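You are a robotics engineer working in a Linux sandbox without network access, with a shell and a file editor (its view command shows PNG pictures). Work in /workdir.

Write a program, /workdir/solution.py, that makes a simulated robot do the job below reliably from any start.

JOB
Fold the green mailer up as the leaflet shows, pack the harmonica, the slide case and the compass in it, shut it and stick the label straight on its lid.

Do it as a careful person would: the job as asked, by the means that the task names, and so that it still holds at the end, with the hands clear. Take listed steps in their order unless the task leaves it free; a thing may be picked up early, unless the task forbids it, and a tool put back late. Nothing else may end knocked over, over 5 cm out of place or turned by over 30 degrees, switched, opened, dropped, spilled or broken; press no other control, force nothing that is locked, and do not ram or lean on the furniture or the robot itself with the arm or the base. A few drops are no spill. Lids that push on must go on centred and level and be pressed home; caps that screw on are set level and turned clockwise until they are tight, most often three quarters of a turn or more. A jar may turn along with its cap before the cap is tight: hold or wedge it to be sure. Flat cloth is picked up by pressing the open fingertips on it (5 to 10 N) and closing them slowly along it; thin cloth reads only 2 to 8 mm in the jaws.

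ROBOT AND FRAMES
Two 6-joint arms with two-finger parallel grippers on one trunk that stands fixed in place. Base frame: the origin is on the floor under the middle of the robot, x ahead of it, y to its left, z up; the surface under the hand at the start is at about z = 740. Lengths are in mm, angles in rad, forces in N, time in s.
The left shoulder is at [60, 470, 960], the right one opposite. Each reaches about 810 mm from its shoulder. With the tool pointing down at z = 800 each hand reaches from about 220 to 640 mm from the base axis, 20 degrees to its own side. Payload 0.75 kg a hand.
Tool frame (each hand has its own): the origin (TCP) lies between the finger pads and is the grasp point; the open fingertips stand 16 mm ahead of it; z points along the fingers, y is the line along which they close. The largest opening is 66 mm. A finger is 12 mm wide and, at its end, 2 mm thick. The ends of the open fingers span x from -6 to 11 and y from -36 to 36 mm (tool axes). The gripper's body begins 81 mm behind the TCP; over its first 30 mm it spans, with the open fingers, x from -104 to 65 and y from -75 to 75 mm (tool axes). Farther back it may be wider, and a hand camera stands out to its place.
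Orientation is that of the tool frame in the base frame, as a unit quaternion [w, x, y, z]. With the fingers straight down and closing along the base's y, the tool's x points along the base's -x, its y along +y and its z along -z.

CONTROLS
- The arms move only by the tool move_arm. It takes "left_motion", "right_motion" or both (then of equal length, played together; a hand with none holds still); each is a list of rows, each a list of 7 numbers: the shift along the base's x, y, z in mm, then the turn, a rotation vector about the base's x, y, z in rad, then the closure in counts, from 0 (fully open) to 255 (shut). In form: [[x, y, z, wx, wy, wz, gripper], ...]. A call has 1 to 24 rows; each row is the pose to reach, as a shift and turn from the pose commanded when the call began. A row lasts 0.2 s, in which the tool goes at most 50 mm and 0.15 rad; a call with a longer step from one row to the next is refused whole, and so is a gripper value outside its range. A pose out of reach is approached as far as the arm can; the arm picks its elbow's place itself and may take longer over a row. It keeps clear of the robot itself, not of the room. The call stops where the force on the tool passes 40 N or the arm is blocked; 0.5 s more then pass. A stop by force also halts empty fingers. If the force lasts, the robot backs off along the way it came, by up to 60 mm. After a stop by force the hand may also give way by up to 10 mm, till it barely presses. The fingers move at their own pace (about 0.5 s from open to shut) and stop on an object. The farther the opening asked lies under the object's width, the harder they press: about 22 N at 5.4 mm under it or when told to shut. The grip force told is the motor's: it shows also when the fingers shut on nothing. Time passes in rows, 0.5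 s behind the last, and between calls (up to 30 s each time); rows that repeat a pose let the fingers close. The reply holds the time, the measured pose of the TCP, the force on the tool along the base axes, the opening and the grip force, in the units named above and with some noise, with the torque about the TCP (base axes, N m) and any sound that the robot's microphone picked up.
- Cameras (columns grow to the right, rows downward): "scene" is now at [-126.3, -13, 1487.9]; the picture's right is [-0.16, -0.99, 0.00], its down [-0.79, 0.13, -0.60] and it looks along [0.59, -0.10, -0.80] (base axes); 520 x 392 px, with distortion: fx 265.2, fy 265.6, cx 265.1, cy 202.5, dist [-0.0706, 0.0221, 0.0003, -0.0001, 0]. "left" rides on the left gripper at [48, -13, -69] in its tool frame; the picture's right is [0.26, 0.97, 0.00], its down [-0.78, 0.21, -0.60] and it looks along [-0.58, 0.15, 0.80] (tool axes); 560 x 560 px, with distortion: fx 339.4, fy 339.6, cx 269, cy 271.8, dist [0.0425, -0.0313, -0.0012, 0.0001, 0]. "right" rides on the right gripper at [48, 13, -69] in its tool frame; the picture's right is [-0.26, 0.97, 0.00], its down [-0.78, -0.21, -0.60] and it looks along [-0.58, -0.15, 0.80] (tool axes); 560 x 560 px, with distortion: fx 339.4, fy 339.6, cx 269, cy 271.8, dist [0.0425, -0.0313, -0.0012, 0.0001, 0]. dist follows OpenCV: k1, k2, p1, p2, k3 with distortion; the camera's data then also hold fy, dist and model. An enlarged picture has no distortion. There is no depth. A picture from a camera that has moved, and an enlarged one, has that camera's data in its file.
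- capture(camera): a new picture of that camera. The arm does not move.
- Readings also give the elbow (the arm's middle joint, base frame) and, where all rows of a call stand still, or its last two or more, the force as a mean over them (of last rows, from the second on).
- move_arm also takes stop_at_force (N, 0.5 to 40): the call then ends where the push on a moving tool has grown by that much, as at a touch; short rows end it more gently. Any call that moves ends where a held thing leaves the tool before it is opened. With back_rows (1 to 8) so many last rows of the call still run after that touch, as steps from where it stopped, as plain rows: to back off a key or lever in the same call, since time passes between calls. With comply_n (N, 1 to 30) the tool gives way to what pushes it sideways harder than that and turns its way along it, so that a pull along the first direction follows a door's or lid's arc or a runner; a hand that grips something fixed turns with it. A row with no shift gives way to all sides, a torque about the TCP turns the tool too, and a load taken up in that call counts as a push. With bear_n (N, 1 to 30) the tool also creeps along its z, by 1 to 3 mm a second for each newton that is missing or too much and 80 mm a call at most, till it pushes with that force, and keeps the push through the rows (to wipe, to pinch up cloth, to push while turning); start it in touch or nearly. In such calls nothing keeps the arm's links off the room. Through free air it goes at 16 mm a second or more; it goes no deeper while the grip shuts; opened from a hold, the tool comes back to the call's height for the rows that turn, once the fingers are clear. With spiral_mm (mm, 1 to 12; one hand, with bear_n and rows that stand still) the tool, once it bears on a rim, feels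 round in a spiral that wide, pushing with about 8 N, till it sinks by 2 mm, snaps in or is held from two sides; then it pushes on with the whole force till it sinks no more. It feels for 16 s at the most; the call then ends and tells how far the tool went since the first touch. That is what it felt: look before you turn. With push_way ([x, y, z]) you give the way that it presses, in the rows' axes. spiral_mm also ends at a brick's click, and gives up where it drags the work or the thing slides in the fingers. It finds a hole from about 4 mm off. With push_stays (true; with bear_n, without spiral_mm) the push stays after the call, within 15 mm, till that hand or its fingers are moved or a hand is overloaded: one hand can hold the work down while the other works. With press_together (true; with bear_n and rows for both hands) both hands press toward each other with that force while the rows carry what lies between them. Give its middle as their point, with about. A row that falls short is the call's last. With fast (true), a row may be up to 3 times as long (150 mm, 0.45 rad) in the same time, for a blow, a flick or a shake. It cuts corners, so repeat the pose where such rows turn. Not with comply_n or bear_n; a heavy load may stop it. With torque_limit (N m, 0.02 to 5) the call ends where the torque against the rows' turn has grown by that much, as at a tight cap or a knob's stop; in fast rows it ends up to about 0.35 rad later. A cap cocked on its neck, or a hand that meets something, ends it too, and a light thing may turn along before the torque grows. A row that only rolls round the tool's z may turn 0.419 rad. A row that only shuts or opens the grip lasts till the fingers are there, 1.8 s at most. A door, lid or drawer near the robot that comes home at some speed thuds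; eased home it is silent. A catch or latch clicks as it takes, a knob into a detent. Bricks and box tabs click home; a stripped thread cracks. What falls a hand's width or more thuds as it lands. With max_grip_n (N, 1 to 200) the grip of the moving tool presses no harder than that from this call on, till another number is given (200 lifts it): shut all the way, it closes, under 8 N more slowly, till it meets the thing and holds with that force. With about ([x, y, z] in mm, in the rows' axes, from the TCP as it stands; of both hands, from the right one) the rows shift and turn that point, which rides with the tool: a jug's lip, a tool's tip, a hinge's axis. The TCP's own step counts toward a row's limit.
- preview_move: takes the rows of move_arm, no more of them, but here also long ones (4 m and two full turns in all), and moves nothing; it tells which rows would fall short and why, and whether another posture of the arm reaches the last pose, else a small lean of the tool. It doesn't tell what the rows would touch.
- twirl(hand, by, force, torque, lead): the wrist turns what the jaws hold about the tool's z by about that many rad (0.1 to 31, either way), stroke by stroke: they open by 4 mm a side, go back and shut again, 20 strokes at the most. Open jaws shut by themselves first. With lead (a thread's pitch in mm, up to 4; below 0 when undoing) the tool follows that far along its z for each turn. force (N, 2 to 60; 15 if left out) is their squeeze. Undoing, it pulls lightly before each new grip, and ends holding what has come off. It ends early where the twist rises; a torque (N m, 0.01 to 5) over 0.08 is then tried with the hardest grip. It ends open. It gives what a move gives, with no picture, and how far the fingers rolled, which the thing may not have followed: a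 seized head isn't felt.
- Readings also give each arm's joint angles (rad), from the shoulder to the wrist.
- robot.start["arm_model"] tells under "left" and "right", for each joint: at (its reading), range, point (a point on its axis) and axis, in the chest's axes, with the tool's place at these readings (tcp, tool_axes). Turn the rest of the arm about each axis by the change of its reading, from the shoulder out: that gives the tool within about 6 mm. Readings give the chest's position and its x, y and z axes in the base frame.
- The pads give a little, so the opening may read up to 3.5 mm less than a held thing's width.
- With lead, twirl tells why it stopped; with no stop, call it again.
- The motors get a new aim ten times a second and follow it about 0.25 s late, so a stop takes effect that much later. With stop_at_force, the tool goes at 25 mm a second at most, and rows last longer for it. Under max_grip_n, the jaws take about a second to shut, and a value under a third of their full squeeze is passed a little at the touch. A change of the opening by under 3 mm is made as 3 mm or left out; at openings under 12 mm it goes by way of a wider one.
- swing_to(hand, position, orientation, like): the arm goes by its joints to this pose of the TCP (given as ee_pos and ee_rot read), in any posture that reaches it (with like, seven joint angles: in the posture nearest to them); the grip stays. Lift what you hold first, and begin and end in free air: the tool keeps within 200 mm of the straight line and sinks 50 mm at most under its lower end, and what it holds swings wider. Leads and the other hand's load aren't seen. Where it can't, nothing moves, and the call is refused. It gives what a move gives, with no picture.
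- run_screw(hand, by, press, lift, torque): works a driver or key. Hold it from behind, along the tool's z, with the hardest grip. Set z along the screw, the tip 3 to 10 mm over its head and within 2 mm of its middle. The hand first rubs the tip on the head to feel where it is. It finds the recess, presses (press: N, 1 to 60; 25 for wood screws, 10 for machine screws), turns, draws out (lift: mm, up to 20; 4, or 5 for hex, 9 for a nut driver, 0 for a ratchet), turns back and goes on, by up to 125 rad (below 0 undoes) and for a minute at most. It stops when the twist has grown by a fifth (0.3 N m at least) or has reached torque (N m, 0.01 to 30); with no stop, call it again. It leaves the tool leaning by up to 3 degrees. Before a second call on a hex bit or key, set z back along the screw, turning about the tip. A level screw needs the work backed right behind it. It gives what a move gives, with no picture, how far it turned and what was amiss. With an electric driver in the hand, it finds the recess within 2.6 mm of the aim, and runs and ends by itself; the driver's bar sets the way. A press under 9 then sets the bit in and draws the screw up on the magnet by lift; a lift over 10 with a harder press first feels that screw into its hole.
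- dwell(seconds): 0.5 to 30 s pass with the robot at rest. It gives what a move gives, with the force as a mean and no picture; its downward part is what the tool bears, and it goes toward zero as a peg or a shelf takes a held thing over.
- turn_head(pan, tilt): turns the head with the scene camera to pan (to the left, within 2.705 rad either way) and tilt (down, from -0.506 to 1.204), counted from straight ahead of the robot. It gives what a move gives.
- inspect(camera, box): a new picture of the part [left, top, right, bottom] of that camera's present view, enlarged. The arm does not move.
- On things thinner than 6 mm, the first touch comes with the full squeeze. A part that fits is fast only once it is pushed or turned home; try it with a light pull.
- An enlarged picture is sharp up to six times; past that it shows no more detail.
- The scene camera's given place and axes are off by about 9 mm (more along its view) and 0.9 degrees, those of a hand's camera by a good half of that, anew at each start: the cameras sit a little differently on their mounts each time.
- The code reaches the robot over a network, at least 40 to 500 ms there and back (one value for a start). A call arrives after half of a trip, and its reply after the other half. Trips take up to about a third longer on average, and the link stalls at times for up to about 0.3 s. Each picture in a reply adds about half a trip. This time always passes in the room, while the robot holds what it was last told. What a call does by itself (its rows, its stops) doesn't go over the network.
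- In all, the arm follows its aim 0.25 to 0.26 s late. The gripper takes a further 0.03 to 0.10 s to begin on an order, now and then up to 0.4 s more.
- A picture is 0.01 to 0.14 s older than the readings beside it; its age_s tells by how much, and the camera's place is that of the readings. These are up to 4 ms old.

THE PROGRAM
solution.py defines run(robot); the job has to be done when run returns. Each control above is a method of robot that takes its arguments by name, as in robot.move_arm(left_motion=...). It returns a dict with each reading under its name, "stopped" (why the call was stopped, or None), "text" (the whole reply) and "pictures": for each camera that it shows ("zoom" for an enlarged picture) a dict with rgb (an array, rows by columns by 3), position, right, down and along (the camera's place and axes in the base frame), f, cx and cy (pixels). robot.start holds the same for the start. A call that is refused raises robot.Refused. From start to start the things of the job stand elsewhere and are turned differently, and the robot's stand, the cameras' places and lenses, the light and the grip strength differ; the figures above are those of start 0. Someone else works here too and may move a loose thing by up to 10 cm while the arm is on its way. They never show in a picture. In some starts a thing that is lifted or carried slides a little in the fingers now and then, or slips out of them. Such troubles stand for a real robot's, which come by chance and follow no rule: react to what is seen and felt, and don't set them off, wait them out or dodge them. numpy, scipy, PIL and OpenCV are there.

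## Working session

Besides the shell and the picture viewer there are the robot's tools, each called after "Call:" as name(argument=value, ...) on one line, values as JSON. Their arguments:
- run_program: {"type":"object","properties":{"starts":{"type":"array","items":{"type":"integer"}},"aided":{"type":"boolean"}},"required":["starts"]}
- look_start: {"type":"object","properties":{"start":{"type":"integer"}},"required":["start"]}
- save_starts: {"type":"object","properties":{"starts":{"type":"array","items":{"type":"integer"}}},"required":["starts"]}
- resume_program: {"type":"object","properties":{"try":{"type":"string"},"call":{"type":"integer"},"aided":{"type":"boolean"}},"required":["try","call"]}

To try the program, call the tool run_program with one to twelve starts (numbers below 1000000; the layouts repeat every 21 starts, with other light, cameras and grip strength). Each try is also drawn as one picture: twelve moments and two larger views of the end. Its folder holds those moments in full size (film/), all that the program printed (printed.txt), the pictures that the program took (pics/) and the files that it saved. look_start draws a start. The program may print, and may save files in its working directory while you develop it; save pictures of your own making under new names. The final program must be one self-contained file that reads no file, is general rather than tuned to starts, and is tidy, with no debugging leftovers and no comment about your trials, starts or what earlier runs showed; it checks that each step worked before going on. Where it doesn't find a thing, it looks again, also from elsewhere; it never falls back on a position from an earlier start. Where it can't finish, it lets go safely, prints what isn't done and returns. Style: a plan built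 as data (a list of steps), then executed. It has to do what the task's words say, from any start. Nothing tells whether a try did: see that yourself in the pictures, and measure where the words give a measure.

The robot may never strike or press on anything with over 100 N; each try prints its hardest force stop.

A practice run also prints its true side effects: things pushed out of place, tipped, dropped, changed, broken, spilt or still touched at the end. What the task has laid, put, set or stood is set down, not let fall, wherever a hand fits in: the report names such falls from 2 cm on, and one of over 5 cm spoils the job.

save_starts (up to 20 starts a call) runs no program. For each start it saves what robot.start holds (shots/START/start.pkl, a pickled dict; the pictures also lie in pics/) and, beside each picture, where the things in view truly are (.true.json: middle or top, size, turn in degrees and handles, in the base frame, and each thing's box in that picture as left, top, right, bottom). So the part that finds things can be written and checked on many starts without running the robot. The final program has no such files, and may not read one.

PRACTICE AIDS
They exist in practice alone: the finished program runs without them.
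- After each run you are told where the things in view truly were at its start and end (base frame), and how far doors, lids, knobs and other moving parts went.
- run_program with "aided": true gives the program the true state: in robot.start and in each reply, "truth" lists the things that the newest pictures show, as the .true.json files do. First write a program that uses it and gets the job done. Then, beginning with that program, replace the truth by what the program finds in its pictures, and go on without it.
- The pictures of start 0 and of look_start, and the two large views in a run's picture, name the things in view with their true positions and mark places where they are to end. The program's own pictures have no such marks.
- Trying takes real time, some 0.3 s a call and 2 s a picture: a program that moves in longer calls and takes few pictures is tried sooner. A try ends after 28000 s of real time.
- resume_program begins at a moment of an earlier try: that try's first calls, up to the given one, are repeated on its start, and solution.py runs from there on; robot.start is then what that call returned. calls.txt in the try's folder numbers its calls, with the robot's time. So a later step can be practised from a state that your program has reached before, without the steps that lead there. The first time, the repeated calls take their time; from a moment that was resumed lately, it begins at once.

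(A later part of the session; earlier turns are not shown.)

Call:
run_program(starts=[42,26,44,46,48,50,52,54,56,58], aided=true)

```text
start 42: the program ran to its end; ended at 1428 s after 764 calls; force stops 0; side effects: none; picture: runs/105_start42/film.png
truly, at the start (base frame, mm): green mailer middle [363.0, -69.0, 741.0], turned -113.0 degrees; harmonica middle [482.0, -531.0, 757.0], turned -179.0 degrees; green mailer inside top [367.0, -71.0, 743.0], turned -113.0 degrees; slide case middle [508.0, -362.0, 756.0], turned -178.0 degrees; compass middle [465.0, -445.0, 756.0], turned 158.0 degrees; label middle [400.0, 259.0, 815.0], turned -92.0 degrees; green mailer front wall middle [285.0, -36.0, 741.0], turned to 0.0 degrees (shut 90.0, open 0.0); green mailer left front ear middle [333.0, 74.0, 741.0], turned to -0.0 degrees (shut 90.0, open 0.0); green mailer right front ear middle [239.0, -147.0, 741.0], turned to -0.0 degrees (shut 90.0, open 0.0); green mailer left outer wall middle [413.0, 48.0, 741.0], turned to -0.0 degrees (shut 90.0, open 0.0); green mailer left wall top middle [426.0, 78.0, 741.0], turned to 0.0 degrees (shut 90.0, open 0.0); green mailer right outer wall middle [314.0, -187.0, 741.0], turned to -0.0 degrees (shut 90.0, open 0.0); green mailer back wall middle [442.0, -103.0, 741.0], turned to -0.0 degrees (shut 90.0, open 0.0); green mailer left inner wall middle [438.0, 107.0, 741.0], turned to 0.0 degrees (shut 90.0, open 0.0); green mailer right wall top middle [301.0, -216.0, 741.0], turned to 0.0 degrees (shut 90.0, open 0.0); green mailer left back ear middle [488.0, 8.0, 741.0], turned to 0.0 degrees (shut 90.0, open 0.0)
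truly, at the end (base frame, mm): green mailer middle [401.0, 10.0, 741.0], turned -87.0 degrees; green mailer inside top [405.0, 10.0, 743.0], turned -87.0 degrees; slide case middle [385.0, 44.0, 751.0], turned 93.0 degrees; compass middle [391.0, -24.0, 751.0], turned 67.0 degrees; label middle [408.0, -5.0, 799.0], turned -87.0 degrees; label feeder middle [445.0, 258.0, 777.0], turned -92.0 degrees; keepsake board middle [485.0, -446.0, 744.0], turned 178.0 degrees; green mailer left wall top middle [396.0, 105.0, 800.0], turned to 80.6 degrees (shut 90.0, open 0.0); green mailer left front ear middle [365.0, 103.0, 769.0], turned to 89.5 degrees (shut 90.0, open 0.0); green mailer left outer wall middle [396.0, 108.0, 771.0], turned to 89.6 degrees (shut 90.0, open 0.0); green mailer left inner wall middle [397.0, 101.0, 772.0], turned to 98.6 degrees (shut 90.0, open 0.0); green mailer left lid wing middle [398.0, 94.0, 776.0], turned to 96.4 degrees (shut 90.0, open 0.0); green mailer right wall top middle [406.0, -85.0, 799.0], turned to 92.9 degrees (shut 90.0, open 0.0); green mailer left back ear middle [428.0, 106.0, 769.0], turned to 89.5 degrees (shut 90.0, open 0.0); green mailer right front ear middle [374.0, -87.0, 769.0], turned to 89.5 degrees (shut 90.0, open 0.0); green mailer right outer wall middle [406.0, -89.0, 771.0], turned to 89.5 degrees (shut 90.0, open 0.0)
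truly, parts that move: green mailer front wall turns from 90 (shut) to 0 (open) degrees: 0 at the start, 0 to 142.2 on the way, 89.4 at the end; green mailer left front ear turns from 90 (shut) to 0 (open) degrees: -0 at the start, -16.2 to 150.8 on the way, 89.5 at the end; green mailer right front ear turns from 90 (shut) to 0 (open) degrees: -0 at the start, -16.2 to 149.5 on the way, 89.5 at the end; green mailer left outer wall turns from 90 (shut) to 0 (open) degrees: -0 at the start, -0 to 90.5 on the way, 89.6 at the end; green mailer left wall top turns from 90 (shut) to 0 (open) degrees: 0 at the start, 0 to 99.2 on the way, 80.6 at the end; green mailer right outer wall turns from 90 (shut) to 0 (open) degrees: -0 at the start, -0 to 91.9 on the way, 89.5 at the end; green mailer back wall turns from 90 (shut) to 0 (open) degrees: -0 at the start, -0 to 138.2 on the way, 90.9 at the end; green mailer left inner wall turns from 90 (shut) to 0 (open) degrees: 0 at the start, -0.1 to 105.9 on the way, 98.6 at the end
ok to 18 @764 406,13,-87.2 d[-0.  -0.5 -0.1] F=90/? B=90/? L=93/? T=90/? lfe=90/89 lbe=90/89 lo=90/89 lr=180/80+98 lw=96/96 rfe=90/89 rbe=90/? ro=90/? rr=180/92+-1 rw=93/?

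start 26: the program ran to its end; ended at 1234 s after 721 calls; force stops 0; side effects: none; picture: runs/105_start26/film.png
truly, at the start (base frame, mm): green mailer middle [340.0, -68.0, 741.0], turned -117.0 degrees; harmonica middle [285.0, -373.0, 757.0], turned 53.0 degrees; green mailer inside top [344.0, -70.0, 743.0], turned -117.0 degrees; slide case middle [402.0, -498.0, 756.0], turned 54.0 degrees; compass middle [363.0, -412.0, 756.0], turned 30.0 degrees; label middle [343.0, 278.0, 815.0], turned -92.0 degrees; green mailer front wall middle [265.0, -29.0, 741.0], turned to 0.0 degrees (shut 90.0, open 0.0); green mailer left front ear middle [321.0, 77.0, 741.0], turned to -0.0 degrees (shut 90.0, open 0.0); keepsake board middle [350.0, -428.0, 744.0], turned 50.0 degrees; green mailer left outer wall middle [399.0, 45.0, 741.0], turned to -0.0 degrees (shut 90.0, open 0.0); green mailer right front ear middle [210.0, -135.0, 741.0], turned to -0.0 degrees (shut 90.0, open 0.0); green mailer left wall top middle [414.0, 74.0, 741.0], turned to 0.0 degrees (shut 90.0, open 0.0); green mailer back wall middle [416.0, -108.0, 741.0], turned to -0.0 degrees (shut 90.0, open 0.0); green mailer right outer wall middle [281.0, -181.0, 741.0], turned to -0.0 degrees (shut 90.0, open 0.0); green mailer left inner wall middle [429.0, 102.0, 741.0], turned to 0.0 degrees (shut 90.0, open 0.0); green mailer left back ear middle [470.0, -1.0, 741.0], turned to 0.0 degrees (shut 90.0, open 0.0)
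truly, at the end (base frame, mm): green mailer middle [400.0, 2.0, 741.0], turned -89.0 degrees; green mailer inside top [404.0, 2.0, 743.0], turned -89.0 degrees; slide case middle [387.0, 37.0, 751.0], turned 180.0 degrees; compass middle [390.0, -31.0, 751.0], turned -89.0 degrees; label middle [407.0, -13.0, 799.0], turned -89.0 degrees; keepsake board middle [350.0, -428.0, 744.0], turned 50.0 degrees; label feeder middle [388.0, 277.0, 777.0], turned -92.0 degrees; green mailer right wall top middle [402.0, -93.0, 799.0], turned to 93.5 degrees (shut 90.0, open 0.0); green mailer left wall top middle [399.0, 98.0, 800.0], turned to 80.7 degrees (shut 90.0, open 0.0); green mailer right front ear middle [370.0, -93.0, 769.0], turned to 89.5 degrees (shut 90.0, open 0.0); green mailer left front ear middle [367.0, 97.0, 769.0], turned to 89.5 degrees (shut 90.0, open 0.0); green mailer right outer wall middle [402.0, -96.0, 771.0], turned to 89.5 degrees (shut 90.0, open 0.0); green mailer left outer wall middle [399.0, 101.0, 771.0], turned to 89.6 degrees (shut 90.0, open 0.0); green mailer right inner wall middle [402.0, -89.0, 771.0], turned to 85.8 degrees (shut 90.0, open 0.0); green mailer left inner wall middle [399.0, 94.0, 772.0], turned to 98.5 degrees (shut 90.0, open 0.0); green mailer right lid wing middle [402.0, -83.0, 776.0], turned to 93.6 degrees (shut 90.0, open 0.0)
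truly, parts that move: green mailer front wall turns from 90 (shut) to 0 (open) degrees: 0 at the start, 0 to 141.1 on the way, 89.4 at the end; green mailer left front ear turns from 90 (shut) to 0 (open) degrees: -0 at the start, -13.2 to 148.3 on the way, 89.5 at the end; green mailer left outer wall turns from 90 (shut) to 0 (open) degrees: -0 at the start, -0 to 90.5 on the way, 89.6 at the end; green mailer right front ear turns from 90 (shut) to 0 (open) degrees: -0 at the start, -13.2 to 147.6 on the way, 89.5 at the end; green mailer left wall top turns from 90 (shut) to 0 (open) degrees: 0 at the start, 0 to 99.3 on the way, 80.7 at the end; green mailer back wall turns from 90 (shut) to 0 (open) degrees: -0 at the start, -0 to 137.8 on the way, 91 at the end; green mailer right outer wall turns from 90 (shut) to 0 (open) degrees: -0 at the start, -0 to 92.4 on the way, 89.5 at the end; green mailer left inner wall turns from 90 (shut) to 0 (open) degrees: 0 at the start, 0 to 107.8 on the way, 98.5 at the end
Trouble while trying to pack the compass: the compass was moved
ok to 18 @721 405,0,-89.4 d[ 0.7  0.5 -0.2] F=90/? B=90/? L=93/? T=90/? lfe=90/89 lbe=90/? lo=90/89 lr=180/80+98 lw=96/? rfe=91/89 rbe=92/? ro=90/89 rr=180/93+85 rw=94/?

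start 44: the program ran to its end; ended at 1154 s after 669 calls; force stops 0; side effects: none; picture: runs/105_start44/film.png
truly, at the start (base frame, mm): green mailer middle [337.0, -54.0, 741.0], turned -115.0 degrees; harmonica middle [458.0, -453.0, 757.0], turned -136.0 degrees; green mailer inside top [340.0, -55.0, 743.0], turned -115.0 degrees; slide case middle [362.0, -311.0, 756.0], turned -135.0 degrees; compass middle [387.0, -401.0, 756.0], turned -159.0 degrees; label middle [402.0, 387.0, 815.0], turned -112.0 degrees; green mailer left outer wall middle [391.0, 62.0, 741.0], turned to -0.0 degrees (shut 90.0, open 0.0); green mailer left front ear middle [311.0, 90.0, 741.0], turned to -0.0 degrees (shut 90.0, open 0.0); green mailer left wall top middle [405.0, 91.0, 741.0], turned to 0.0 degrees (shut 90.0, open 0.0); green mailer front wall middle [260.0, -18.0, 741.0], turned to 0.0 degrees (shut 90.0, open 0.0); green mailer left back ear middle [464.0, 19.0, 741.0], turned to 0.0 degrees (shut 90.0, open 0.0); green mailer left inner wall middle [418.0, 120.0, 741.0], turned to 0.0 degrees (shut 90.0, open 0.0); green mailer back wall middle [414.0, -90.0, 741.0], turned to -0.0 degrees (shut 90.0, open 0.0); keepsake board middle [402.0, -388.0, 744.0], turned -139.0 degrees; green mailer left lid wing middle [537.0, -28.0, 741.0], turned to 0.0 degrees (shut 90.0, open 0.0); green mailer lid middle [490.0, -126.0, 741.0], turned to -0.0 degrees (shut 90.0, open 0.0)
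truly, at the end (base frame, mm): green mailer middle [408.0, 11.0, 741.0], turned -88.0 degrees; harmonica middle [450.0, 9.0, 752.0], turned -88.0 degrees; green mailer inside top [412.0, 11.0, 743.0], turned -88.0 degrees; slide case middle [395.0, 44.0, 751.0], turned 93.0 degrees; compass middle [403.0, -23.0, 751.0], turned -42.0 degrees; label middle [413.0, -5.0, 799.0], turned -87.0 degrees; label feeder middle [444.0, 370.0, 777.0], turned -112.0 degrees; keepsake board middle [402.0, -388.0, 744.0], turned -139.0 degrees; green mailer left wall top middle [404.0, 106.0, 800.0], turned to 79.9 degrees (shut 90.0, open 0.0); green mailer left front ear middle [373.0, 104.0, 769.0], turned to 89.5 degrees (shut 90.0, open 0.0); green mailer left outer wall middle [404.0, 109.0, 771.0], turned to 89.6 degrees (shut 90.0, open 0.0); green mailer left inner wall middle [405.0, 102.0, 772.0], turned to 99.3 degrees (shut 90.0, open 0.0); green mailer left lid wing middle [405.0, 96.0, 776.0], turned to 96.0 degrees (shut 90.0, open 0.0); green mailer right wall top middle [412.0, -84.0, 799.0], turned to 93.5 degrees (shut 90.0, open 0.0); green mailer left back ear middle [435.0, 107.0, 769.0], turned to 89.5 degrees (shut 90.0, open 0.0); green mailer right front ear middle [381.0, -86.0, 769.0], turned to 89.5 degrees (shut 90.0, open 0.0)
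truly, parts that move: green mailer left outer wall turns from 90 (shut) to 0 (open) degrees: -0 at the start, -0 to 90.5 on the way, 89.6 at the end; green mailer left front ear turns from 90 (shut) to 0 (open) degrees: -0 at the start, -19.4 to 151.6 on the way, 89.5 at the end; green mailer left wall top turns from 90 (shut) to 0 (open) degrees: 0 at the start, -0.1 to 98.1 on the way, 79.9 at the end; green mailer front wall turns from 90 (shut) to 0 (open) degrees: 0 at the start, 0 to 143.3 on the way, 89.4 at the end; green mailer left back ear turns from 90 (shut) to 0 (open) degrees: 0 at the start, -1.2 to 154 on the way, 89.5 at the end; green mailer left inner wall turns from 90 (shut) to 0 (open) degrees: 0 at the start, -0.1 to 108.4 on the way, 99.3 at the end; green mailer back wall turns from 90 (shut) to 0 (open) degrees: -0 at the start, -0 to 138.1 on the way, 90.9 at the end; green mailer left lid wing turns from 90 (shut) to 0 (open) degrees: 0 at the start, -1.4 to 160.8 on the way, 96 at the end
ok to 18 @669 410,13,-87.1 d[0.  0.6 0.5] F=90/? B=90/? L=93/? T=90/? lfe=90/89 lbe=90/89 lo=90/89 lr=180/79+99 lw=97/96 rfe=92/89 rbe=89/? ro=90/? rr=180/93+-1 rw=94/?

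start 46: the program ran to its end; ended at 1282 s after 686 calls; force stops 0; side effects: none; picture: runs/105_start46/film.png
truly, at the start (base frame, mm): green mailer middle [333.0, 53.0, 741.0], turned -67.0 degrees; harmonica middle [443.0, -455.0, 757.0], turned 157.0 degrees; green mailer inside top [337.0, 54.0, 743.0], turned -67.0 degrees; slide case middle [535.0, -311.0, 756.0], turned 158.0 degrees; compass middle [462.0, -370.0, 756.0], turned 134.0 degrees; label middle [338.0, 380.0, 815.0], turned -100.0 degrees; keepsake board middle [480.0, -379.0, 744.0], turned 154.0 degrees; green mailer right inner wall middle [407.0, -124.0, 741.0], turned to 0.0 degrees (shut 90.0, open 0.0); green mailer front wall middle [255.0, 20.0, 741.0], turned to 0.0 degrees (shut 90.0, open 0.0); green mailer right wall top middle [395.0, -95.0, 741.0], turned to 0.0 degrees (shut 90.0, open 0.0); green mailer right front ear middle [302.0, -90.0, 741.0], turned to -0.0 degrees (shut 90.0, open 0.0); green mailer left front ear middle [210.0, 131.0, 741.0], turned to -0.0 degrees (shut 90.0, open 0.0); green mailer back wall middle [412.0, 86.0, 741.0], turned to -0.0 degrees (shut 90.0, open 0.0); green mailer right outer wall middle [382.0, -65.0, 741.0], turned to -0.0 degrees (shut 90.0, open 0.0); green mailer left outer wall middle [284.0, 170.0, 741.0], turned to -0.0 degrees (shut 90.0, open 0.0); green mailer left wall top middle [272.0, 200.0, 741.0], turned to 0.0 degrees (shut 90.0, open 0.0)
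truly, at the end (base frame, mm): green mailer middle [399.0, 9.0, 741.0], turned -87.0 degrees; green mailer inside top [403.0, 9.0, 743.0], turned -87.0 degrees; label middle [402.0, -7.0, 799.0], turned -87.0 degrees; label feeder middle [383.0, 373.0, 777.0], turned -100.0 degrees; keepsake board middle [480.0, -379.0, 744.0], turned 154.0 degrees; green mailer left wall top middle [395.0, 104.0, 800.0], turned to 80.2 degrees (shut 90.0, open 0.0); green mailer left front ear middle [363.0, 102.0, 769.0], turned to 89.5 degrees (shut 90.0, open 0.0); green mailer left outer wall middle [394.0, 107.0, 771.0], turned to 89.6 degrees (shut 90.0, open 0.0); green mailer left inner wall middle [395.0, 100.0, 772.0], turned to 99.0 degrees (shut 90.0, open 0.0); green mailer right wall top middle [404.0, -86.0, 799.0], turned to 94.0 degrees (shut 90.0, open 0.0); green mailer left lid wing middle [396.0, 93.0, 776.0], turned to 96.8 degrees (shut 90.0, open 0.0); green mailer left back ear middle [426.0, 105.0, 769.0], turned to 89.5 degrees (shut 90.0, open 0.0); green mailer right outer wall middle [404.0, -90.0, 771.0], turned to 89.5 degrees (shut 90.0, open 0.0); green mailer right inner wall middle [403.0, -83.0, 771.0], turned to 85.3 degrees (shut 90.0, open 0.0); green mailer right lid wing middle [404.0, -77.0, 776.0], turned to 92.6 degrees (shut 90.0, open 0.0)
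truly, parts that move: green mailer right inner wall turns from 90 (shut) to 0 (open) degrees: 0 at the start, 0 to 109 on the way, 85.3 at the end; green mailer front wall turns from 90 (shut) to 0 (open) degrees: 0 at the start, 0 to 142.8 on the way, 89.4 at the end; green mailer right wall top turns from 90 (shut) to 0 (open) degrees: 0 at the start, 0 to 98.3 on the way, 94 at the end; green mailer right front ear turns from 90 (shut) to 0 (open) degrees: -0 at the start, -18.1 to 145.8 on the way, 89.5 at the end; green mailer left front ear turns from 90 (shut) to 0 (open) degrees: -0 at the start, -18.1 to 151.7 on the way, 89.5 at the end; green mailer back wall turns from 90 (shut) to 0 (open) degrees: -0 at the start, -0 to 138.4 on the way, 90.9 at the end; green mailer right outer wall turns from 90 (shut) to 0 (open) degrees: -0 at the start, -0 to 93.7 on the way, 89.5 at the end; green mailer left outer wall turns from 90 (shut) to 0 (open) degrees: -0 at the start, -0 to 90.5 on the way, 89.6 at the end
ok to 18 @686 399,12,-86.8 d[ 0.1 -0.  -0.3] F=90/? B=90/? L=93/? T=90/? lfe=90/89 lbe=90/89 lo=90/89 lr=180/80+99 lw=96/96 rfe=90/89 rbe=88/? ro=90/? rr=180/94+-1 rw=93/?

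start 48: the program ran to its end; ended at 1143 s after 670 calls; force stops 0; side effects: none; picture: runs/105_start48/film.png
truly, at the start (base frame, mm): green mailer middle [281.0, 69.0, 741.0], turned -80.0 degrees; harmonica middle [502.0, -326.0, 757.0], turned -57.0 degrees; green mailer inside top [285.0, 70.0, 743.0], turned -80.0 degrees; slide case middle [346.0, -395.0, 756.0], turned -56.0 degrees; compass middle [439.0, -386.0, 756.0], turned -80.0 degrees; label middle [358.0, 344.0, 815.0], turned -56.0 degrees; keepsake board middle [429.0, -369.0, 744.0], turned -60.0 degrees; green mailer right inner wall middle [315.0, -119.0, 741.0], turned to 0.0 degrees (shut 90.0, open 0.0); green mailer back wall middle [365.0, 85.0, 741.0], turned to -0.0 degrees (shut 90.0, open 0.0); green mailer right wall top middle [310.0, -88.0, 741.0], turned to 0.0 degrees (shut 90.0, open 0.0); green mailer right back ear middle [385.0, -34.0, 741.0], turned to 0.0 degrees (shut 90.0, open 0.0); green mailer lid middle [448.0, 100.0, 741.0], turned to -0.0 degrees (shut 90.0, open 0.0); green mailer right outer wall middle [304.0, -56.0, 741.0], turned to -0.0 degrees (shut 90.0, open 0.0); green mailer left back ear middle [342.0, 202.0, 741.0], turned to 0.0 degrees (shut 90.0, open 0.0); green mailer front wall middle [197.0, 54.0, 741.0], turned to 0.0 degrees (shut 90.0, open 0.0); green mailer right lid wing middle [468.0, -7.0, 741.0], turned to 0.0 degrees (shut 90.0, open 0.0)
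truly, at the end (base frame, mm): green mailer middle [393.0, 14.0, 741.0], turned -87.0 degrees; green mailer inside top [397.0, 14.0, 743.0], turned -87.0 degrees; label middle [396.0, -4.0, 799.0], turned -88.0 degrees; label feeder middle [395.0, 369.0, 777.0], turned -56.0 degrees; keepsake board middle [429.0, -369.0, 744.0], turned -60.0 degrees; green mailer left wall top middle [389.0, 109.0, 800.0], turned to 80.5 degrees (shut 90.0, open 0.0); green mailer left front ear middle [357.0, 107.0, 769.0], turned to 89.5 degrees (shut 90.0, open 0.0); green mailer left outer wall middle [389.0, 112.0, 771.0], turned to 89.6 degrees (shut 90.0, open 0.0); green mailer right wall top middle [398.0, -82.0, 799.0], turned to 93.6 degrees (shut 90.0, open 0.0); green mailer left inner wall middle [389.0, 105.0, 772.0], turned to 98.7 degrees (shut 90.0, open 0.0); green mailer left lid wing middle [390.0, 98.0, 776.0], turned to 96.6 degrees (shut 90.0, open 0.0); green mailer right front ear middle [366.0, -83.0, 769.0], turned to 89.5 degrees (shut 90.0, open 0.0); green mailer left back ear middle [420.0, 110.0, 769.0], turned to 89.5 degrees (shut 90.0, open 0.0); green mailer right outer wall middle [398.0, -85.0, 771.0], turned to 89.5 degrees (shut 90.0, open 0.0); green mailer right inner wall middle [398.0, -78.0, 771.0], turned to 85.7 degrees (shut 90.0, open 0.0); green mailer right lid wing middle [398.0, -73.0, 776.0], turned to 91.5 degrees (shut 90.0, open 0.0)
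truly, parts that move: green mailer right inner wall turns from 90 (shut) to 0 (open) degrees: 0 at the start, 0 to 108.6 on the way, 85.7 at the end; green mailer back wall turns from 90 (shut) to 0 (open) degrees: -0 at the start, -0 to 137.4 on the way, 91 at the end; green mailer right wall top turns from 90 (shut) to 0 (open) degrees: 0 at the start, 0 to 99.3 on the way, 93.6 at the end; green mailer right back ear turns from 90 (shut) to 0 (open) degrees: 0 at the start, -2.7 to 148.1 on the way, 89.5 at the end; green mailer lid turns from 90 (shut) to 0 (open) degrees: -0 at the start, -3.7 to 91.5 on the way, 91.5 at the end; green mailer right outer wall turns from 90 (shut) to 0 (open) degrees: -0 at the start, -0 to 90.5 on the way, 89.5 at the end; green mailer left back ear turns from 90 (shut) to 0 (open) degrees: 0 at the start, -1.3 to 152.8 on the way, 89.5 at the end; green mailer front wall turns from 90 (shut) to 0 (open) degrees: 0 at the start, 0 to 143 on the way, 89.4 at the end
ok to 18 @670 398,5,-88.0 d[ 0.7 -1.9 -0.4] F=90/? B=90/? L=99/? T=90/? lfe=90/89 lbe=90/89 lo=90/89 lr=180/80+98 lw=96/96 rfe=90/89 rbe=92/? ro=90/? rr=180/93+-1 rw=92/?

start 50: the program ran to its end; ended at 30 s after 62 calls; force stops 0; side effects: none; picture: runs/105_start50/film.png
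truly, at the start (base frame, mm): green mailer middle [281.0, -88.0, 741.0], turned -72.0 degrees; harmonica middle [530.0, -332.0, 757.0], turned -2.0 degrees; green mailer inside top [285.0, -86.0, 743.0], turned -72.0 degrees; slide case middle [495.0, -499.0, 756.0], turned -1.0 degrees; compass middle [542.0, -418.0, 756.0], turned -25.0 degrees; label middle [357.0, 317.0, 815.0], turned -99.0 degrees; green mailer left back ear middle [324.0, 52.0, 741.0], turned to 0.0 degrees (shut 90.0, open 0.0); green mailer left outer wall middle [241.0, 34.0, 741.0], turned to -0.0 degrees (shut 90.0, open 0.0); green mailer left wall top middle [231.0, 64.0, 741.0], turned to 0.0 degrees (shut 90.0, open 0.0); green mailer back wall middle [362.0, -61.0, 741.0], turned to -0.0 degrees (shut 90.0, open 0.0); green mailer left inner wall middle [222.0, 95.0, 741.0], turned to 0.0 degrees (shut 90.0, open 0.0); green mailer left lid wing middle [409.0, 68.0, 741.0], turned to 0.0 degrees (shut 90.0, open 0.0); green mailer front wall middle [200.0, -114.0, 741.0], turned to 0.0 degrees (shut 90.0, open 0.0); green mailer lid middle [442.0, -35.0, 741.0], turned to -0.0 degrees (shut 90.0, open 0.0); green mailer right back ear middle [398.0, -176.0, 741.0], turned to 0.0 degrees (shut 90.0, open 0.0); green mailer right outer wall middle [320.0, -209.0, 741.0], turned to -0.0 degrees (shut 90.0, open 0.0)
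truly, at the end (base frame, mm): green mailer middle [281.0, -88.0, 741.0], turned -72.0 degrees; harmonica middle [530.0, -332.0, 757.0], turned -2.0 degrees; green mailer inside top [285.0, -86.0, 743.0], turned -72.0 degrees; slide case middle [495.0, -499.0, 756.0], turned -1.0 degrees; compass middle [542.0, -418.0, 756.0], turned -25.0 degrees; label middle [357.0, 317.0, 815.0], turned -99.0 degrees; label feeder middle [401.0, 310.0, 777.0], turned -99.0 degrees; green mailer right inner wall middle [340.0, -270.0, 741.0], turned to 0.0 degrees (shut 90.0, open 0.0); green mailer right wall top middle [330.0, -240.0, 741.0], turned to 0.0 degrees (shut 90.0, open 0.0); green mailer right front ear middle [238.0, -228.0, 741.0], turned to -0.0 degrees (shut 90.0, open 0.0); green mailer right outer wall middle [320.0, -209.0, 741.0], turned to -0.0 degrees (shut 90.0, open 0.0); keepsake board middle [523.0, -416.0, 744.0], turned -5.0 degrees; green mailer right back ear middle [398.0, -176.0, 741.0], turned to 0.0 degrees (shut 90.0, open 0.0); green mailer front wall middle [200.0, -114.0, 741.0], turned to 0.0 degrees (shut 90.0, open 0.0); green mailer left inner wall middle [222.0, 95.0, 741.0], turned to 0.0 degrees (shut 90.0, open 0.0); green mailer right lid wing middle [476.0, -138.0, 741.0], turned to 0.0 degrees (shut 90.0, open 0.0)
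truly, parts that move: green mailer left back ear turns from 90 (shut) to 0 (open) degrees: 0 at the start, 0 to 0 on the way, 0 at the end; green mailer left outer wall turns from 90 (shut) to 0 (open) degrees: -0 at the start, -0 to -0 on the way, -0 at the end; green mailer left wall top turns from 90 (shut) to 0 (open) degrees: 0 at the start, 0 to 0 on the way, 0 at the end; green mailer back wall turns from 90 (shut) to 0 (open) degrees: -0 at the start, -0 to -0 on the way, -0 at the end; green mailer left inner wall turns from 90 (shut) to 0 (open) degrees: 0 at the start, 0 to 0 on the way, 0 at the end; green mailer left lid wing turns from 90 (shut) to 0 (open) degrees: 0 at the start, 0 to 0 on the way, 0 at the end; green mailer front wall turns from 90 (shut) to 0 (open) degrees: 0 at the start, 0 to 0 on the way, 0 at the end; green mailer lid turns from 90 (shut) to 0 (open) degrees: -0 at the start, -0 to -0 on the way, -0 at the end
Trouble while trying to find the things and calibrate: the harmonica is not to be found
Trouble while trying to find the things and calibrate: the harmonica is not to be found
Trouble while trying to find the things and calibrate: the harmonica is not to be found
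FAILED 0 find the things and calibrate @2 288,-92,-72.8 d[ 7.3 -3.7 -0.8] lr=0/-1+0

start 52: the program ran to its end; ended at 1237 s after 671 calls; force stops 0; side effects: none; picture: runs/105_start52/film.png
truly, at the start (base frame, mm): green mailer middle [373.0, 12.0, 741.0], turned -66.0 degrees; harmonica middle [580.0, -503.0, 757.0], turned -156.0 degrees; green mailer inside top [376.0, 14.0, 743.0], turned -66.0 degrees; slide case middle [539.0, -336.0, 756.0], turned -155.0 degrees; compass middle [531.0, -430.0, 756.0], turned -179.0 degrees; label middle [452.0, 373.0, 815.0], turned -104.0 degrees; green mailer front wall middle [295.0, -23.0, 741.0], turned to 0.0 degrees (shut 90.0, open 0.0); green mailer left outer wall middle [320.0, 128.0, 741.0], turned to -0.0 degrees (shut 90.0, open 0.0); green mailer back wall middle [451.0, 47.0, 741.0], turned to -0.0 degrees (shut 90.0, open 0.0); green mailer left front ear middle [247.0, 86.0, 741.0], turned to -0.0 degrees (shut 90.0, open 0.0); green mailer left back ear middle [400.0, 156.0, 741.0], turned to 0.0 degrees (shut 90.0, open 0.0); green mailer left wall top middle [307.0, 158.0, 741.0], turned to 0.0 degrees (shut 90.0, open 0.0); green mailer left inner wall middle [294.0, 187.0, 741.0], turned to 0.0 degrees (shut 90.0, open 0.0); green mailer right outer wall middle [425.0, -104.0, 741.0], turned to -0.0 degrees (shut 90.0, open 0.0); green mailer right front ear middle [345.0, -132.0, 741.0], turned to -0.0 degrees (shut 90.0, open 0.0); green mailer lid middle [527.0, 82.0, 741.0], turned to -0.0 degrees (shut 90.0, open 0.0)
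truly, at the end (base frame, mm): green mailer middle [401.0, 3.0, 741.0], turned -88.0 degrees; label middle [401.0, -14.0, 799.0], turned -87.0 degrees; label feeder middle [494.0, 363.0, 777.0], turned -104.0 degrees; keepsake board middle [550.0, -427.0, 744.0], turned -158.0 degrees; green mailer left wall top middle [397.0, 98.0, 800.0], turned to 80.4 degrees (shut 90.0, open 0.0); green mailer right wall top middle [405.0, -92.0, 799.0], turned to 93.2 degrees (shut 90.0, open 0.0); green mailer left front ear middle [365.0, 97.0, 769.0], turned to 89.5 degrees (shut 90.0, open 0.0); green mailer left outer wall middle [397.0, 101.0, 771.0], turned to 89.6 degrees (shut 90.0, open 0.0); green mailer right front ear middle [373.0, -93.0, 769.0], turned to 89.5 degrees (shut 90.0, open 0.0); green mailer left inner wall middle [397.0, 94.0, 772.0], turned to 98.8 degrees (shut 90.0, open 0.0); green mailer left lid wing middle [398.0, 88.0, 776.0], turned to 95.2 degrees (shut 90.0, open 0.0); green mailer right outer wall middle [405.0, -96.0, 771.0], turned to 89.5 degrees (shut 90.0, open 0.0); green mailer left back ear middle [428.0, 99.0, 769.0], turned to 89.5 degrees (shut 90.0, open 0.0); green mailer right inner wall middle [405.0, -88.0, 771.0], turned to 86.0 degrees (shut 90.0, open 0.0); green mailer right lid wing middle [405.0, -83.0, 776.0], turned to 92.6 degrees (shut 90.0, open 0.0); green mailer right back ear middle [436.0, -91.0, 769.0], turned to 89.5 degrees (shut 90.0, open 0.0)
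truly, parts that move: green mailer front wall turns from 90 (shut) to 0 (open) degrees: 0 at the start, 0 to 140.3 on the way, 89.4 at the end; green mailer left outer wall turns from 90 (shut) to 0 (open) degrees: -0 at the start, -0 to 90.5 on the way, 89.6 at the end; green mailer back wall turns from 90 (shut) to 0 (open) degrees: -0 at the start, -0 to 138.5 on the way, 91 at the end; green mailer left front ear turns from 90 (shut) to 0 (open) degrees: -0 at the start, -11.4 to 150.4 on the way, 89.5 at the end; green mailer left back ear turns from 90 (shut) to 0 (open) degrees: 0 at the start, -1.2 to 151.7 on the way, 89.5 at the end; green mailer left wall top turns from 90 (shut) to 0 (open) degrees: 0 at the start, 0 to 98.1 on the way, 80.4 at the end; green mailer left inner wall turns from 90 (shut) to 0 (open) degrees: 0 at the start, -0.1 to 107.2 on the way, 98.8 at the end; green mailer right outer wall turns from 90 (shut) to 0 (open) degrees: -0 at the start, -0 to 92.3 on the way, 89.5 at the end
ok to 18 @671 395,4,-87.5 d[-0.4 -0.4  0.3] F=90/? B=90/? L=93/? T=90/? lfe=90/89 lbe=90/? lo=90/89 lr=180/80+98 lw=96/95 rfe=89/89 rbe=90/? ro=90/89 rr=180/93+-1 rw=93/?

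start 54: the program ran to its end; ended at 1315 s after 715 calls; force stops 0; side effects: none; picture: runs/105_start54/film.png
truly, at the start (base frame, mm): green mailer middle [340.0, 34.0, 741.0], turned -130.0 degrees; harmonica middle [370.0, -379.0, 757.0], turned 87.0 degrees; green mailer inside top [343.0, 31.0, 743.0], turned -130.0 degrees; slide case middle [537.0, -418.0, 756.0], turned 88.0 degrees; compass middle [457.0, -369.0, 756.0], turned 64.0 degrees; label middle [355.0, 336.0, 815.0], turned -85.0 degrees; green mailer front wall middle [274.0, 89.0, 741.0], turned to 0.0 degrees (shut 90.0, open 0.0); green mailer left outer wall middle [422.0, 132.0, 741.0], turned to -0.0 degrees (shut 90.0, open 0.0); green mailer back wall middle [406.0, -21.0, 741.0], turned to -0.0 degrees (shut 90.0, open 0.0); green mailer left front ear middle [352.0, 180.0, 741.0], turned to -0.0 degrees (shut 90.0, open 0.0); green mailer left wall top middle [442.0, 157.0, 741.0], turned to 0.0 degrees (shut 90.0, open 0.0); green mailer left back ear middle [481.0, 72.0, 741.0], turned to 0.0 degrees (shut 90.0, open 0.0); green mailer right outer wall middle [258.0, -64.0, 741.0], turned to -0.0 degrees (shut 90.0, open 0.0); green mailer left inner wall middle [463.0, 181.0, 741.0], turned to 0.0 degrees (shut 90.0, open 0.0); green mailer right back ear middle [328.0, -112.0, 741.0], turned to 0.0 degrees (shut 90.0, open 0.0); green mailer right wall top middle [237.0, -89.0, 741.0], turned to 0.0 degrees (shut 90.0, open 0.0)
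truly, at the end (base frame, mm): green mailer middle [405.0, 9.0, 741.0], turned -89.0 degrees; green mailer inside top [409.0, 9.0, 743.0], turned -89.0 degrees; label middle [407.0, -10.0, 799.0], turned -89.0 degrees; label feeder middle [399.0, 339.0, 777.0], turned -85.0 degrees; keepsake board middle [454.0, -388.0, 744.0], turned 84.0 degrees; green mailer left wall top middle [404.0, 104.0, 800.0], turned to 80.3 degrees (shut 90.0, open 0.0); green mailer right wall top middle [406.0, -86.0, 799.0], turned to 93.6 degrees (shut 90.0, open 0.0); green mailer left front ear middle [372.0, 104.0, 769.0], turned to 89.5 degrees (shut 90.0, open 0.0); green mailer left outer wall middle [403.0, 107.0, 771.0], turned to 89.6 degrees (shut 90.0, open 0.0); green mailer right front ear middle [374.0, -87.0, 769.0], turned to 89.5 degrees (shut 90.0, open 0.0); green mailer left inner wall middle [404.0, 100.0, 772.0], turned to 98.9 degrees (shut 90.0, open 0.0); green mailer left lid wing middle [404.0, 94.0, 776.0], turned to 94.9 degrees (shut 90.0, open 0.0); green mailer right outer wall middle [406.0, -90.0, 771.0], turned to 89.5 degrees (shut 90.0, open 0.0); green mailer right inner wall middle [406.0, -82.0, 771.0], turned to 85.7 degrees (shut 90.0, open 0.0); green mailer left back ear middle [435.0, 104.0, 769.0], turned to 89.5 degrees (shut 90.0, open 0.0); green mailer right lid wing middle [407.0, -77.0, 776.0], turned to 92.2 degrees (shut 90.0, open 0.0)
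truly, parts that move: green mailer front wall turns from 90 (shut) to 0 (open) degrees: 0 at the start, 0 to 142.1 on the way, 89.4 at the end; green mailer left outer wall turns from 90 (shut) to 0 (open) degrees: -0 at the start, -0 to 90.5 on the way, 89.6 at the end; green mailer back wall turns from 90 (shut) to 0 (open) degrees: -0 at the start, -0.4 to 137.5 on the way, 90.9 at the end; green mailer left front ear turns from 90 (shut) to 0 (open) degrees: -0 at the start, -15.9 to 150.4 on the way, 89.5 at the end; green mailer left wall top turns from 90 (shut) to 0 (open) degrees: 0 at the start, 0 to 98.2 on the way, 80.3 at the end; green mailer left back ear turns from 90 (shut) to 0 (open) degrees: 0 at the start, -1.2 to 151.9 on the way, 89.5 at the end; green mailer right outer wall turns from 90 (shut) to 0 (open) degrees: -0 at the start, -0 to 91.4 on the way, 89.5 at the end; green mailer left inner wall turns from 90 (shut) to 0 (open) degrees: 0 at the start, 0 to 106.3 on the way, 98.9 at the end
Trouble while trying to pack the harmonica: the harmonica was moved
ok to 18 @715 406,4,-89.7 d[ 0.  -0.7 -0.2] F=90/? B=90/? L=99/? T=90/? lfe=90/89 lbe=90/? lo=90/89 lr=180/80+98 lw=95/94 rfe=86/89 rbe=90/? ro=90/89 rr=180/93+-1 rw=93/?

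start 56: the program ran to its end; ended at 1341 s after 750 calls; force stops 0; side effects: none; picture: runs/105_start56/film.png
truly, at the start (base frame, mm): green mailer middle [325.0, -72.0, 741.0], turned -64.0 degrees; harmonica middle [521.0, -322.0, 757.0], turned 28.0 degrees; green mailer inside top [329.0, -70.0, 743.0], turned -64.0 degrees; slide case middle [575.0, -485.0, 756.0], turned 29.0 degrees; compass middle [575.0, -391.0, 756.0], turned 5.0 degrees; label middle [415.0, 301.0, 815.0], turned -103.0 degrees; green mailer right inner wall middle [410.0, -243.0, 741.0], turned to 0.0 degrees (shut 90.0, open 0.0); keepsake board middle [557.0, -399.0, 744.0], turned 25.0 degrees; green mailer right wall top middle [396.0, -215.0, 741.0], turned to 0.0 degrees (shut 90.0, open 0.0); green mailer right outer wall middle [382.0, -186.0, 741.0], turned to -0.0 degrees (shut 90.0, open 0.0); green mailer right front ear middle [303.0, -216.0, 741.0], turned to -0.0 degrees (shut 90.0, open 0.0); green mailer left outer wall middle [269.0, 43.0, 741.0], turned to -0.0 degrees (shut 90.0, open 0.0); green mailer right back ear middle [454.0, -142.0, 741.0], turned to 0.0 degrees (shut 90.0, open 0.0); green mailer left wall top middle [254.0, 72.0, 741.0], turned to 0.0 degrees (shut 90.0, open 0.0); green mailer left front ear middle [197.0, -2.0, 741.0], turned to -0.0 degrees (shut 90.0, open 0.0); green mailer left back ear middle [347.0, 73.0, 741.0], turned to 0.0 degrees (shut 90.0, open 0.0)
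truly, at the end (base frame, mm): green mailer middle [401.0, 11.0, 741.0], turned -87.0 degrees; green mailer inside top [405.0, 12.0, 743.0], turned -87.0 degrees; label middle [404.0, -4.0, 799.0], turned -88.0 degrees; label feeder middle [459.0, 291.0, 777.0], turned -103.0 degrees; keepsake board middle [557.0, -399.0, 744.0], turned 25.0 degrees; green mailer left wall top middle [396.0, 106.0, 800.0], turned to 79.9 degrees (shut 90.0, open 0.0); green mailer left front ear middle [364.0, 105.0, 769.0], turned to 89.5 degrees (shut 90.0, open 0.0); green mailer left outer wall middle [396.0, 110.0, 771.0], turned to 89.6 degrees (shut 90.0, open 0.0); green mailer left inner wall middle [396.0, 103.0, 772.0], turned to 99.3 degrees (shut 90.0, open 0.0); green mailer left lid wing middle [397.0, 97.0, 776.0], turned to 94.5 degrees (shut 90.0, open 0.0); green mailer right wall top middle [406.0, -84.0, 799.0], turned to 93.3 degrees (shut 90.0, open 0.0); green mailer left back ear middle [427.0, 108.0, 769.0], turned to 89.5 degrees (shut 90.0, open 0.0); green mailer right outer wall middle [406.0, -87.0, 771.0], turned to 89.5 degrees (shut 90.0, open 0.0); green mailer right inner wall middle [406.0, -80.0, 771.0], turned to 86.0 degrees (shut 90.0, open 0.0); green mailer right lid wing middle [406.0, -75.0, 776.0], turned to 90.1 degrees (shut 90.0, open 0.0)
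truly, parts that move: green mailer right inner wall turns from 90 (shut) to 0 (open) degrees: 0 at the start, 0 to 108.3 on the way, 86 at the end; green mailer right wall top turns from 90 (shut) to 0 (open) degrees: 0 at the start, 0 to 98.2 on the way, 93.3 at the end; green mailer right outer wall turns from 90 (shut) to 0 (open) degrees: -0 at the start, -0 to 91.2 on the way, 89.5 at the end; green mailer right front ear turns from 90 (shut) to 0 (open) degrees: -0 at the start, -17.8 to 146.6 on the way, 89.5 at the end; green mailer left outer wall turns from 90 (shut) to 0 (open) degrees: -0 at the start, -0 to 90.4 on the way, 89.6 at the end; green mailer right back ear turns from 90 (shut) to 0 (open) degrees: 0 at the start, -5.1 to 147.6 on the way, 89.5 at the end; green mailer left wall top turns from 90 (shut) to 0 (open) degrees: 0 at the start, 0 to 98.1 on the way, 79.9 at the end; green mailer left front ear turns from 90 (shut) to 0 (open) degrees: -0 at the start, -17.8 to 154.3 on the way, 89.5 at the end
ok to 18 @750 406,12,-87.2 d[ 0.9  0.2 -0.1] F=90/? B=90/? L=93/? T=90/? lfe=90/89 lbe=90/89 lo=90/89 lr=180/79+99 lw=96/94 rfe=93/89 rbe=93/? ro=90/? rr=180/93+-1 rw=91/?

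start 58: the program ran to its end; ended at 862 s after 459 calls; force stops 1, the hardest at 40 N; side effects: none; picture: runs/105_start58/film.png
truly, at the start (base frame, mm): green mailer middle [346.0, -84.0, 741.0], turned -55.0 degrees; harmonica middle [626.0, -477.0, 757.0], turned -138.0 degrees; green mailer inside top [350.0, -82.0, 743.0], turned -55.0 degrees; slide case middle [534.0, -333.0, 756.0], turned -137.0 degrees; compass middle [557.0, -424.0, 756.0], turned -161.0 degrees; label middle [403.0, 354.0, 815.0], turned -85.0 degrees; green mailer left outer wall middle [274.0, 21.0, 741.0], turned to -0.0 degrees (shut 90.0, open 0.0); green mailer left wall top middle [256.0, 48.0, 741.0], turned to 0.0 degrees (shut 90.0, open 0.0); green mailer left back ear middle [348.0, 62.0, 741.0], turned to 0.0 degrees (shut 90.0, open 0.0); green mailer left inner wall middle [238.0, 74.0, 741.0], turned to 0.0 degrees (shut 90.0, open 0.0); green mailer left front ear middle [209.0, -33.0, 741.0], turned to -0.0 degrees (shut 90.0, open 0.0); green mailer back wall middle [417.0, -35.0, 741.0], turned to -0.0 degrees (shut 90.0, open 0.0); green mailer front wall middle [276.0, -132.0, 741.0], turned to 0.0 degrees (shut 90.0, open 0.0); green mailer left lid wing middle [425.0, 102.0, 741.0], turned to 0.0 degrees (shut 90.0, open 0.0); green mailer right inner wall middle [455.0, -242.0, 741.0], turned to 0.0 degrees (shut 90.0, open 0.0); keepsake board middle [572.0, -411.0, 744.0], turned -141.0 degrees
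truly, at the end (base frame, mm): green mailer middle [371.0, 5.0, 741.0], turned -92.0 degrees; harmonica middle [626.0, -477.0, 757.0], turned -138.0 degrees; green mailer inside top [375.0, 5.0, 743.0], turned -92.0 degrees; slide case middle [534.0, -333.0, 756.0], turned -137.0 degrees; compass middle [557.0, -424.0, 756.0], turned -161.0 degrees; label middle [403.0, 354.0, 815.0], turned -85.0 degrees; label feeder middle [447.0, 358.0, 777.0], turned -85.0 degrees; green mailer left inner wall middle [378.0, 197.0, 743.0], turned to -0.0 degrees (shut 90.0, open 0.0); green mailer right wall top middle [366.0, -127.0, 791.0], turned to 56.2 degrees (shut 90.0, open 0.0); green mailer left wall top middle [377.0, 165.0, 742.0], turned to 0.1 degrees (shut 90.0, open 0.0); green mailer left lid wing middle [450.0, 110.0, 854.0], turned to -1.4 degrees (shut 90.0, open 0.0); green mailer right lid wing middle [442.0, -106.0, 854.0], turned to -0.0 degrees (shut 90.0, open 0.0); keepsake board middle [572.0, -411.0, 744.0], turned -141.0 degrees; green mailer right inner wall middle [367.0, -100.0, 806.0], turned to 46.5 degrees (shut 90.0, open 0.0); green mailer left front ear middle [339.0, 108.0, 771.0], turned to 73.9 degrees (shut 90.0, open 0.0); green mailer left outer wall middle [376.0, 132.0, 742.0], turned to 0.7 degrees (shut 90.0, open 0.0)
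truly, parts that move: green mailer left outer wall turns from 90 (shut) to 0 (open) degrees: -0 at the start, -0 to 0.9 on the way, 0.7 at the end; green mailer left wall top turns from 90 (shut) to 0 (open) degrees: 0 at the start, -0.1 to 0.1 on the way, 0.1 at the end; green mailer left back ear turns from 90 (shut) to 0 (open) degrees: 0 at the start, -1.2 to 153.7 on the way, 84.7 at the end; green mailer left inner wall turns from 90 (shut) to 0 (open) degrees: 0 at the start, -0.1 to 0 on the way, -0 at the end; green mailer left front ear turns from 90 (shut) to 0 (open) degrees: -0 at the start, -13.8 to 149 on the way, 73.9 at the end; green mailer back wall turns from 90 (shut) to 0 (open) degrees: -0 at the start, -0 to 138.4 on the way, 80.9 at the end; green mailer front wall turns from 90 (shut) to 0 (open) degrees: 0 at the start, 0 to 141.4 on the way, 84.6 at the end; green mailer left lid wing turns from 90 (shut) to 0 (open) degrees: 0 at the start, -1.5 to 0.1 on the way, -1.4 at the end
Trouble while trying to lock the right side wall: the walls do not come together
Trouble while trying to lock the right side wall: the side wall's tabs did not take
445 lock_side:1687>pinch_side:1651 stopped in row 8 (right hand): the force on the tool passed its limit at 40 N (the readings are from after the stop)
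Trouble while trying to lock the right side wall: stopped in row 8 (right hand): the force on the tool passed its limit at 40 N (the readings are from after the stop); the commanded pose is now the measured one
FAILED 7 lock the right side wall @288 381,4,-89.3 d[ 9.4 -3.2  2.2] F=89/? B=88/? lfe=83/73 lbe=79/? rfe=87/? rbe=92/? ro=57/? rr=145/56+46
```

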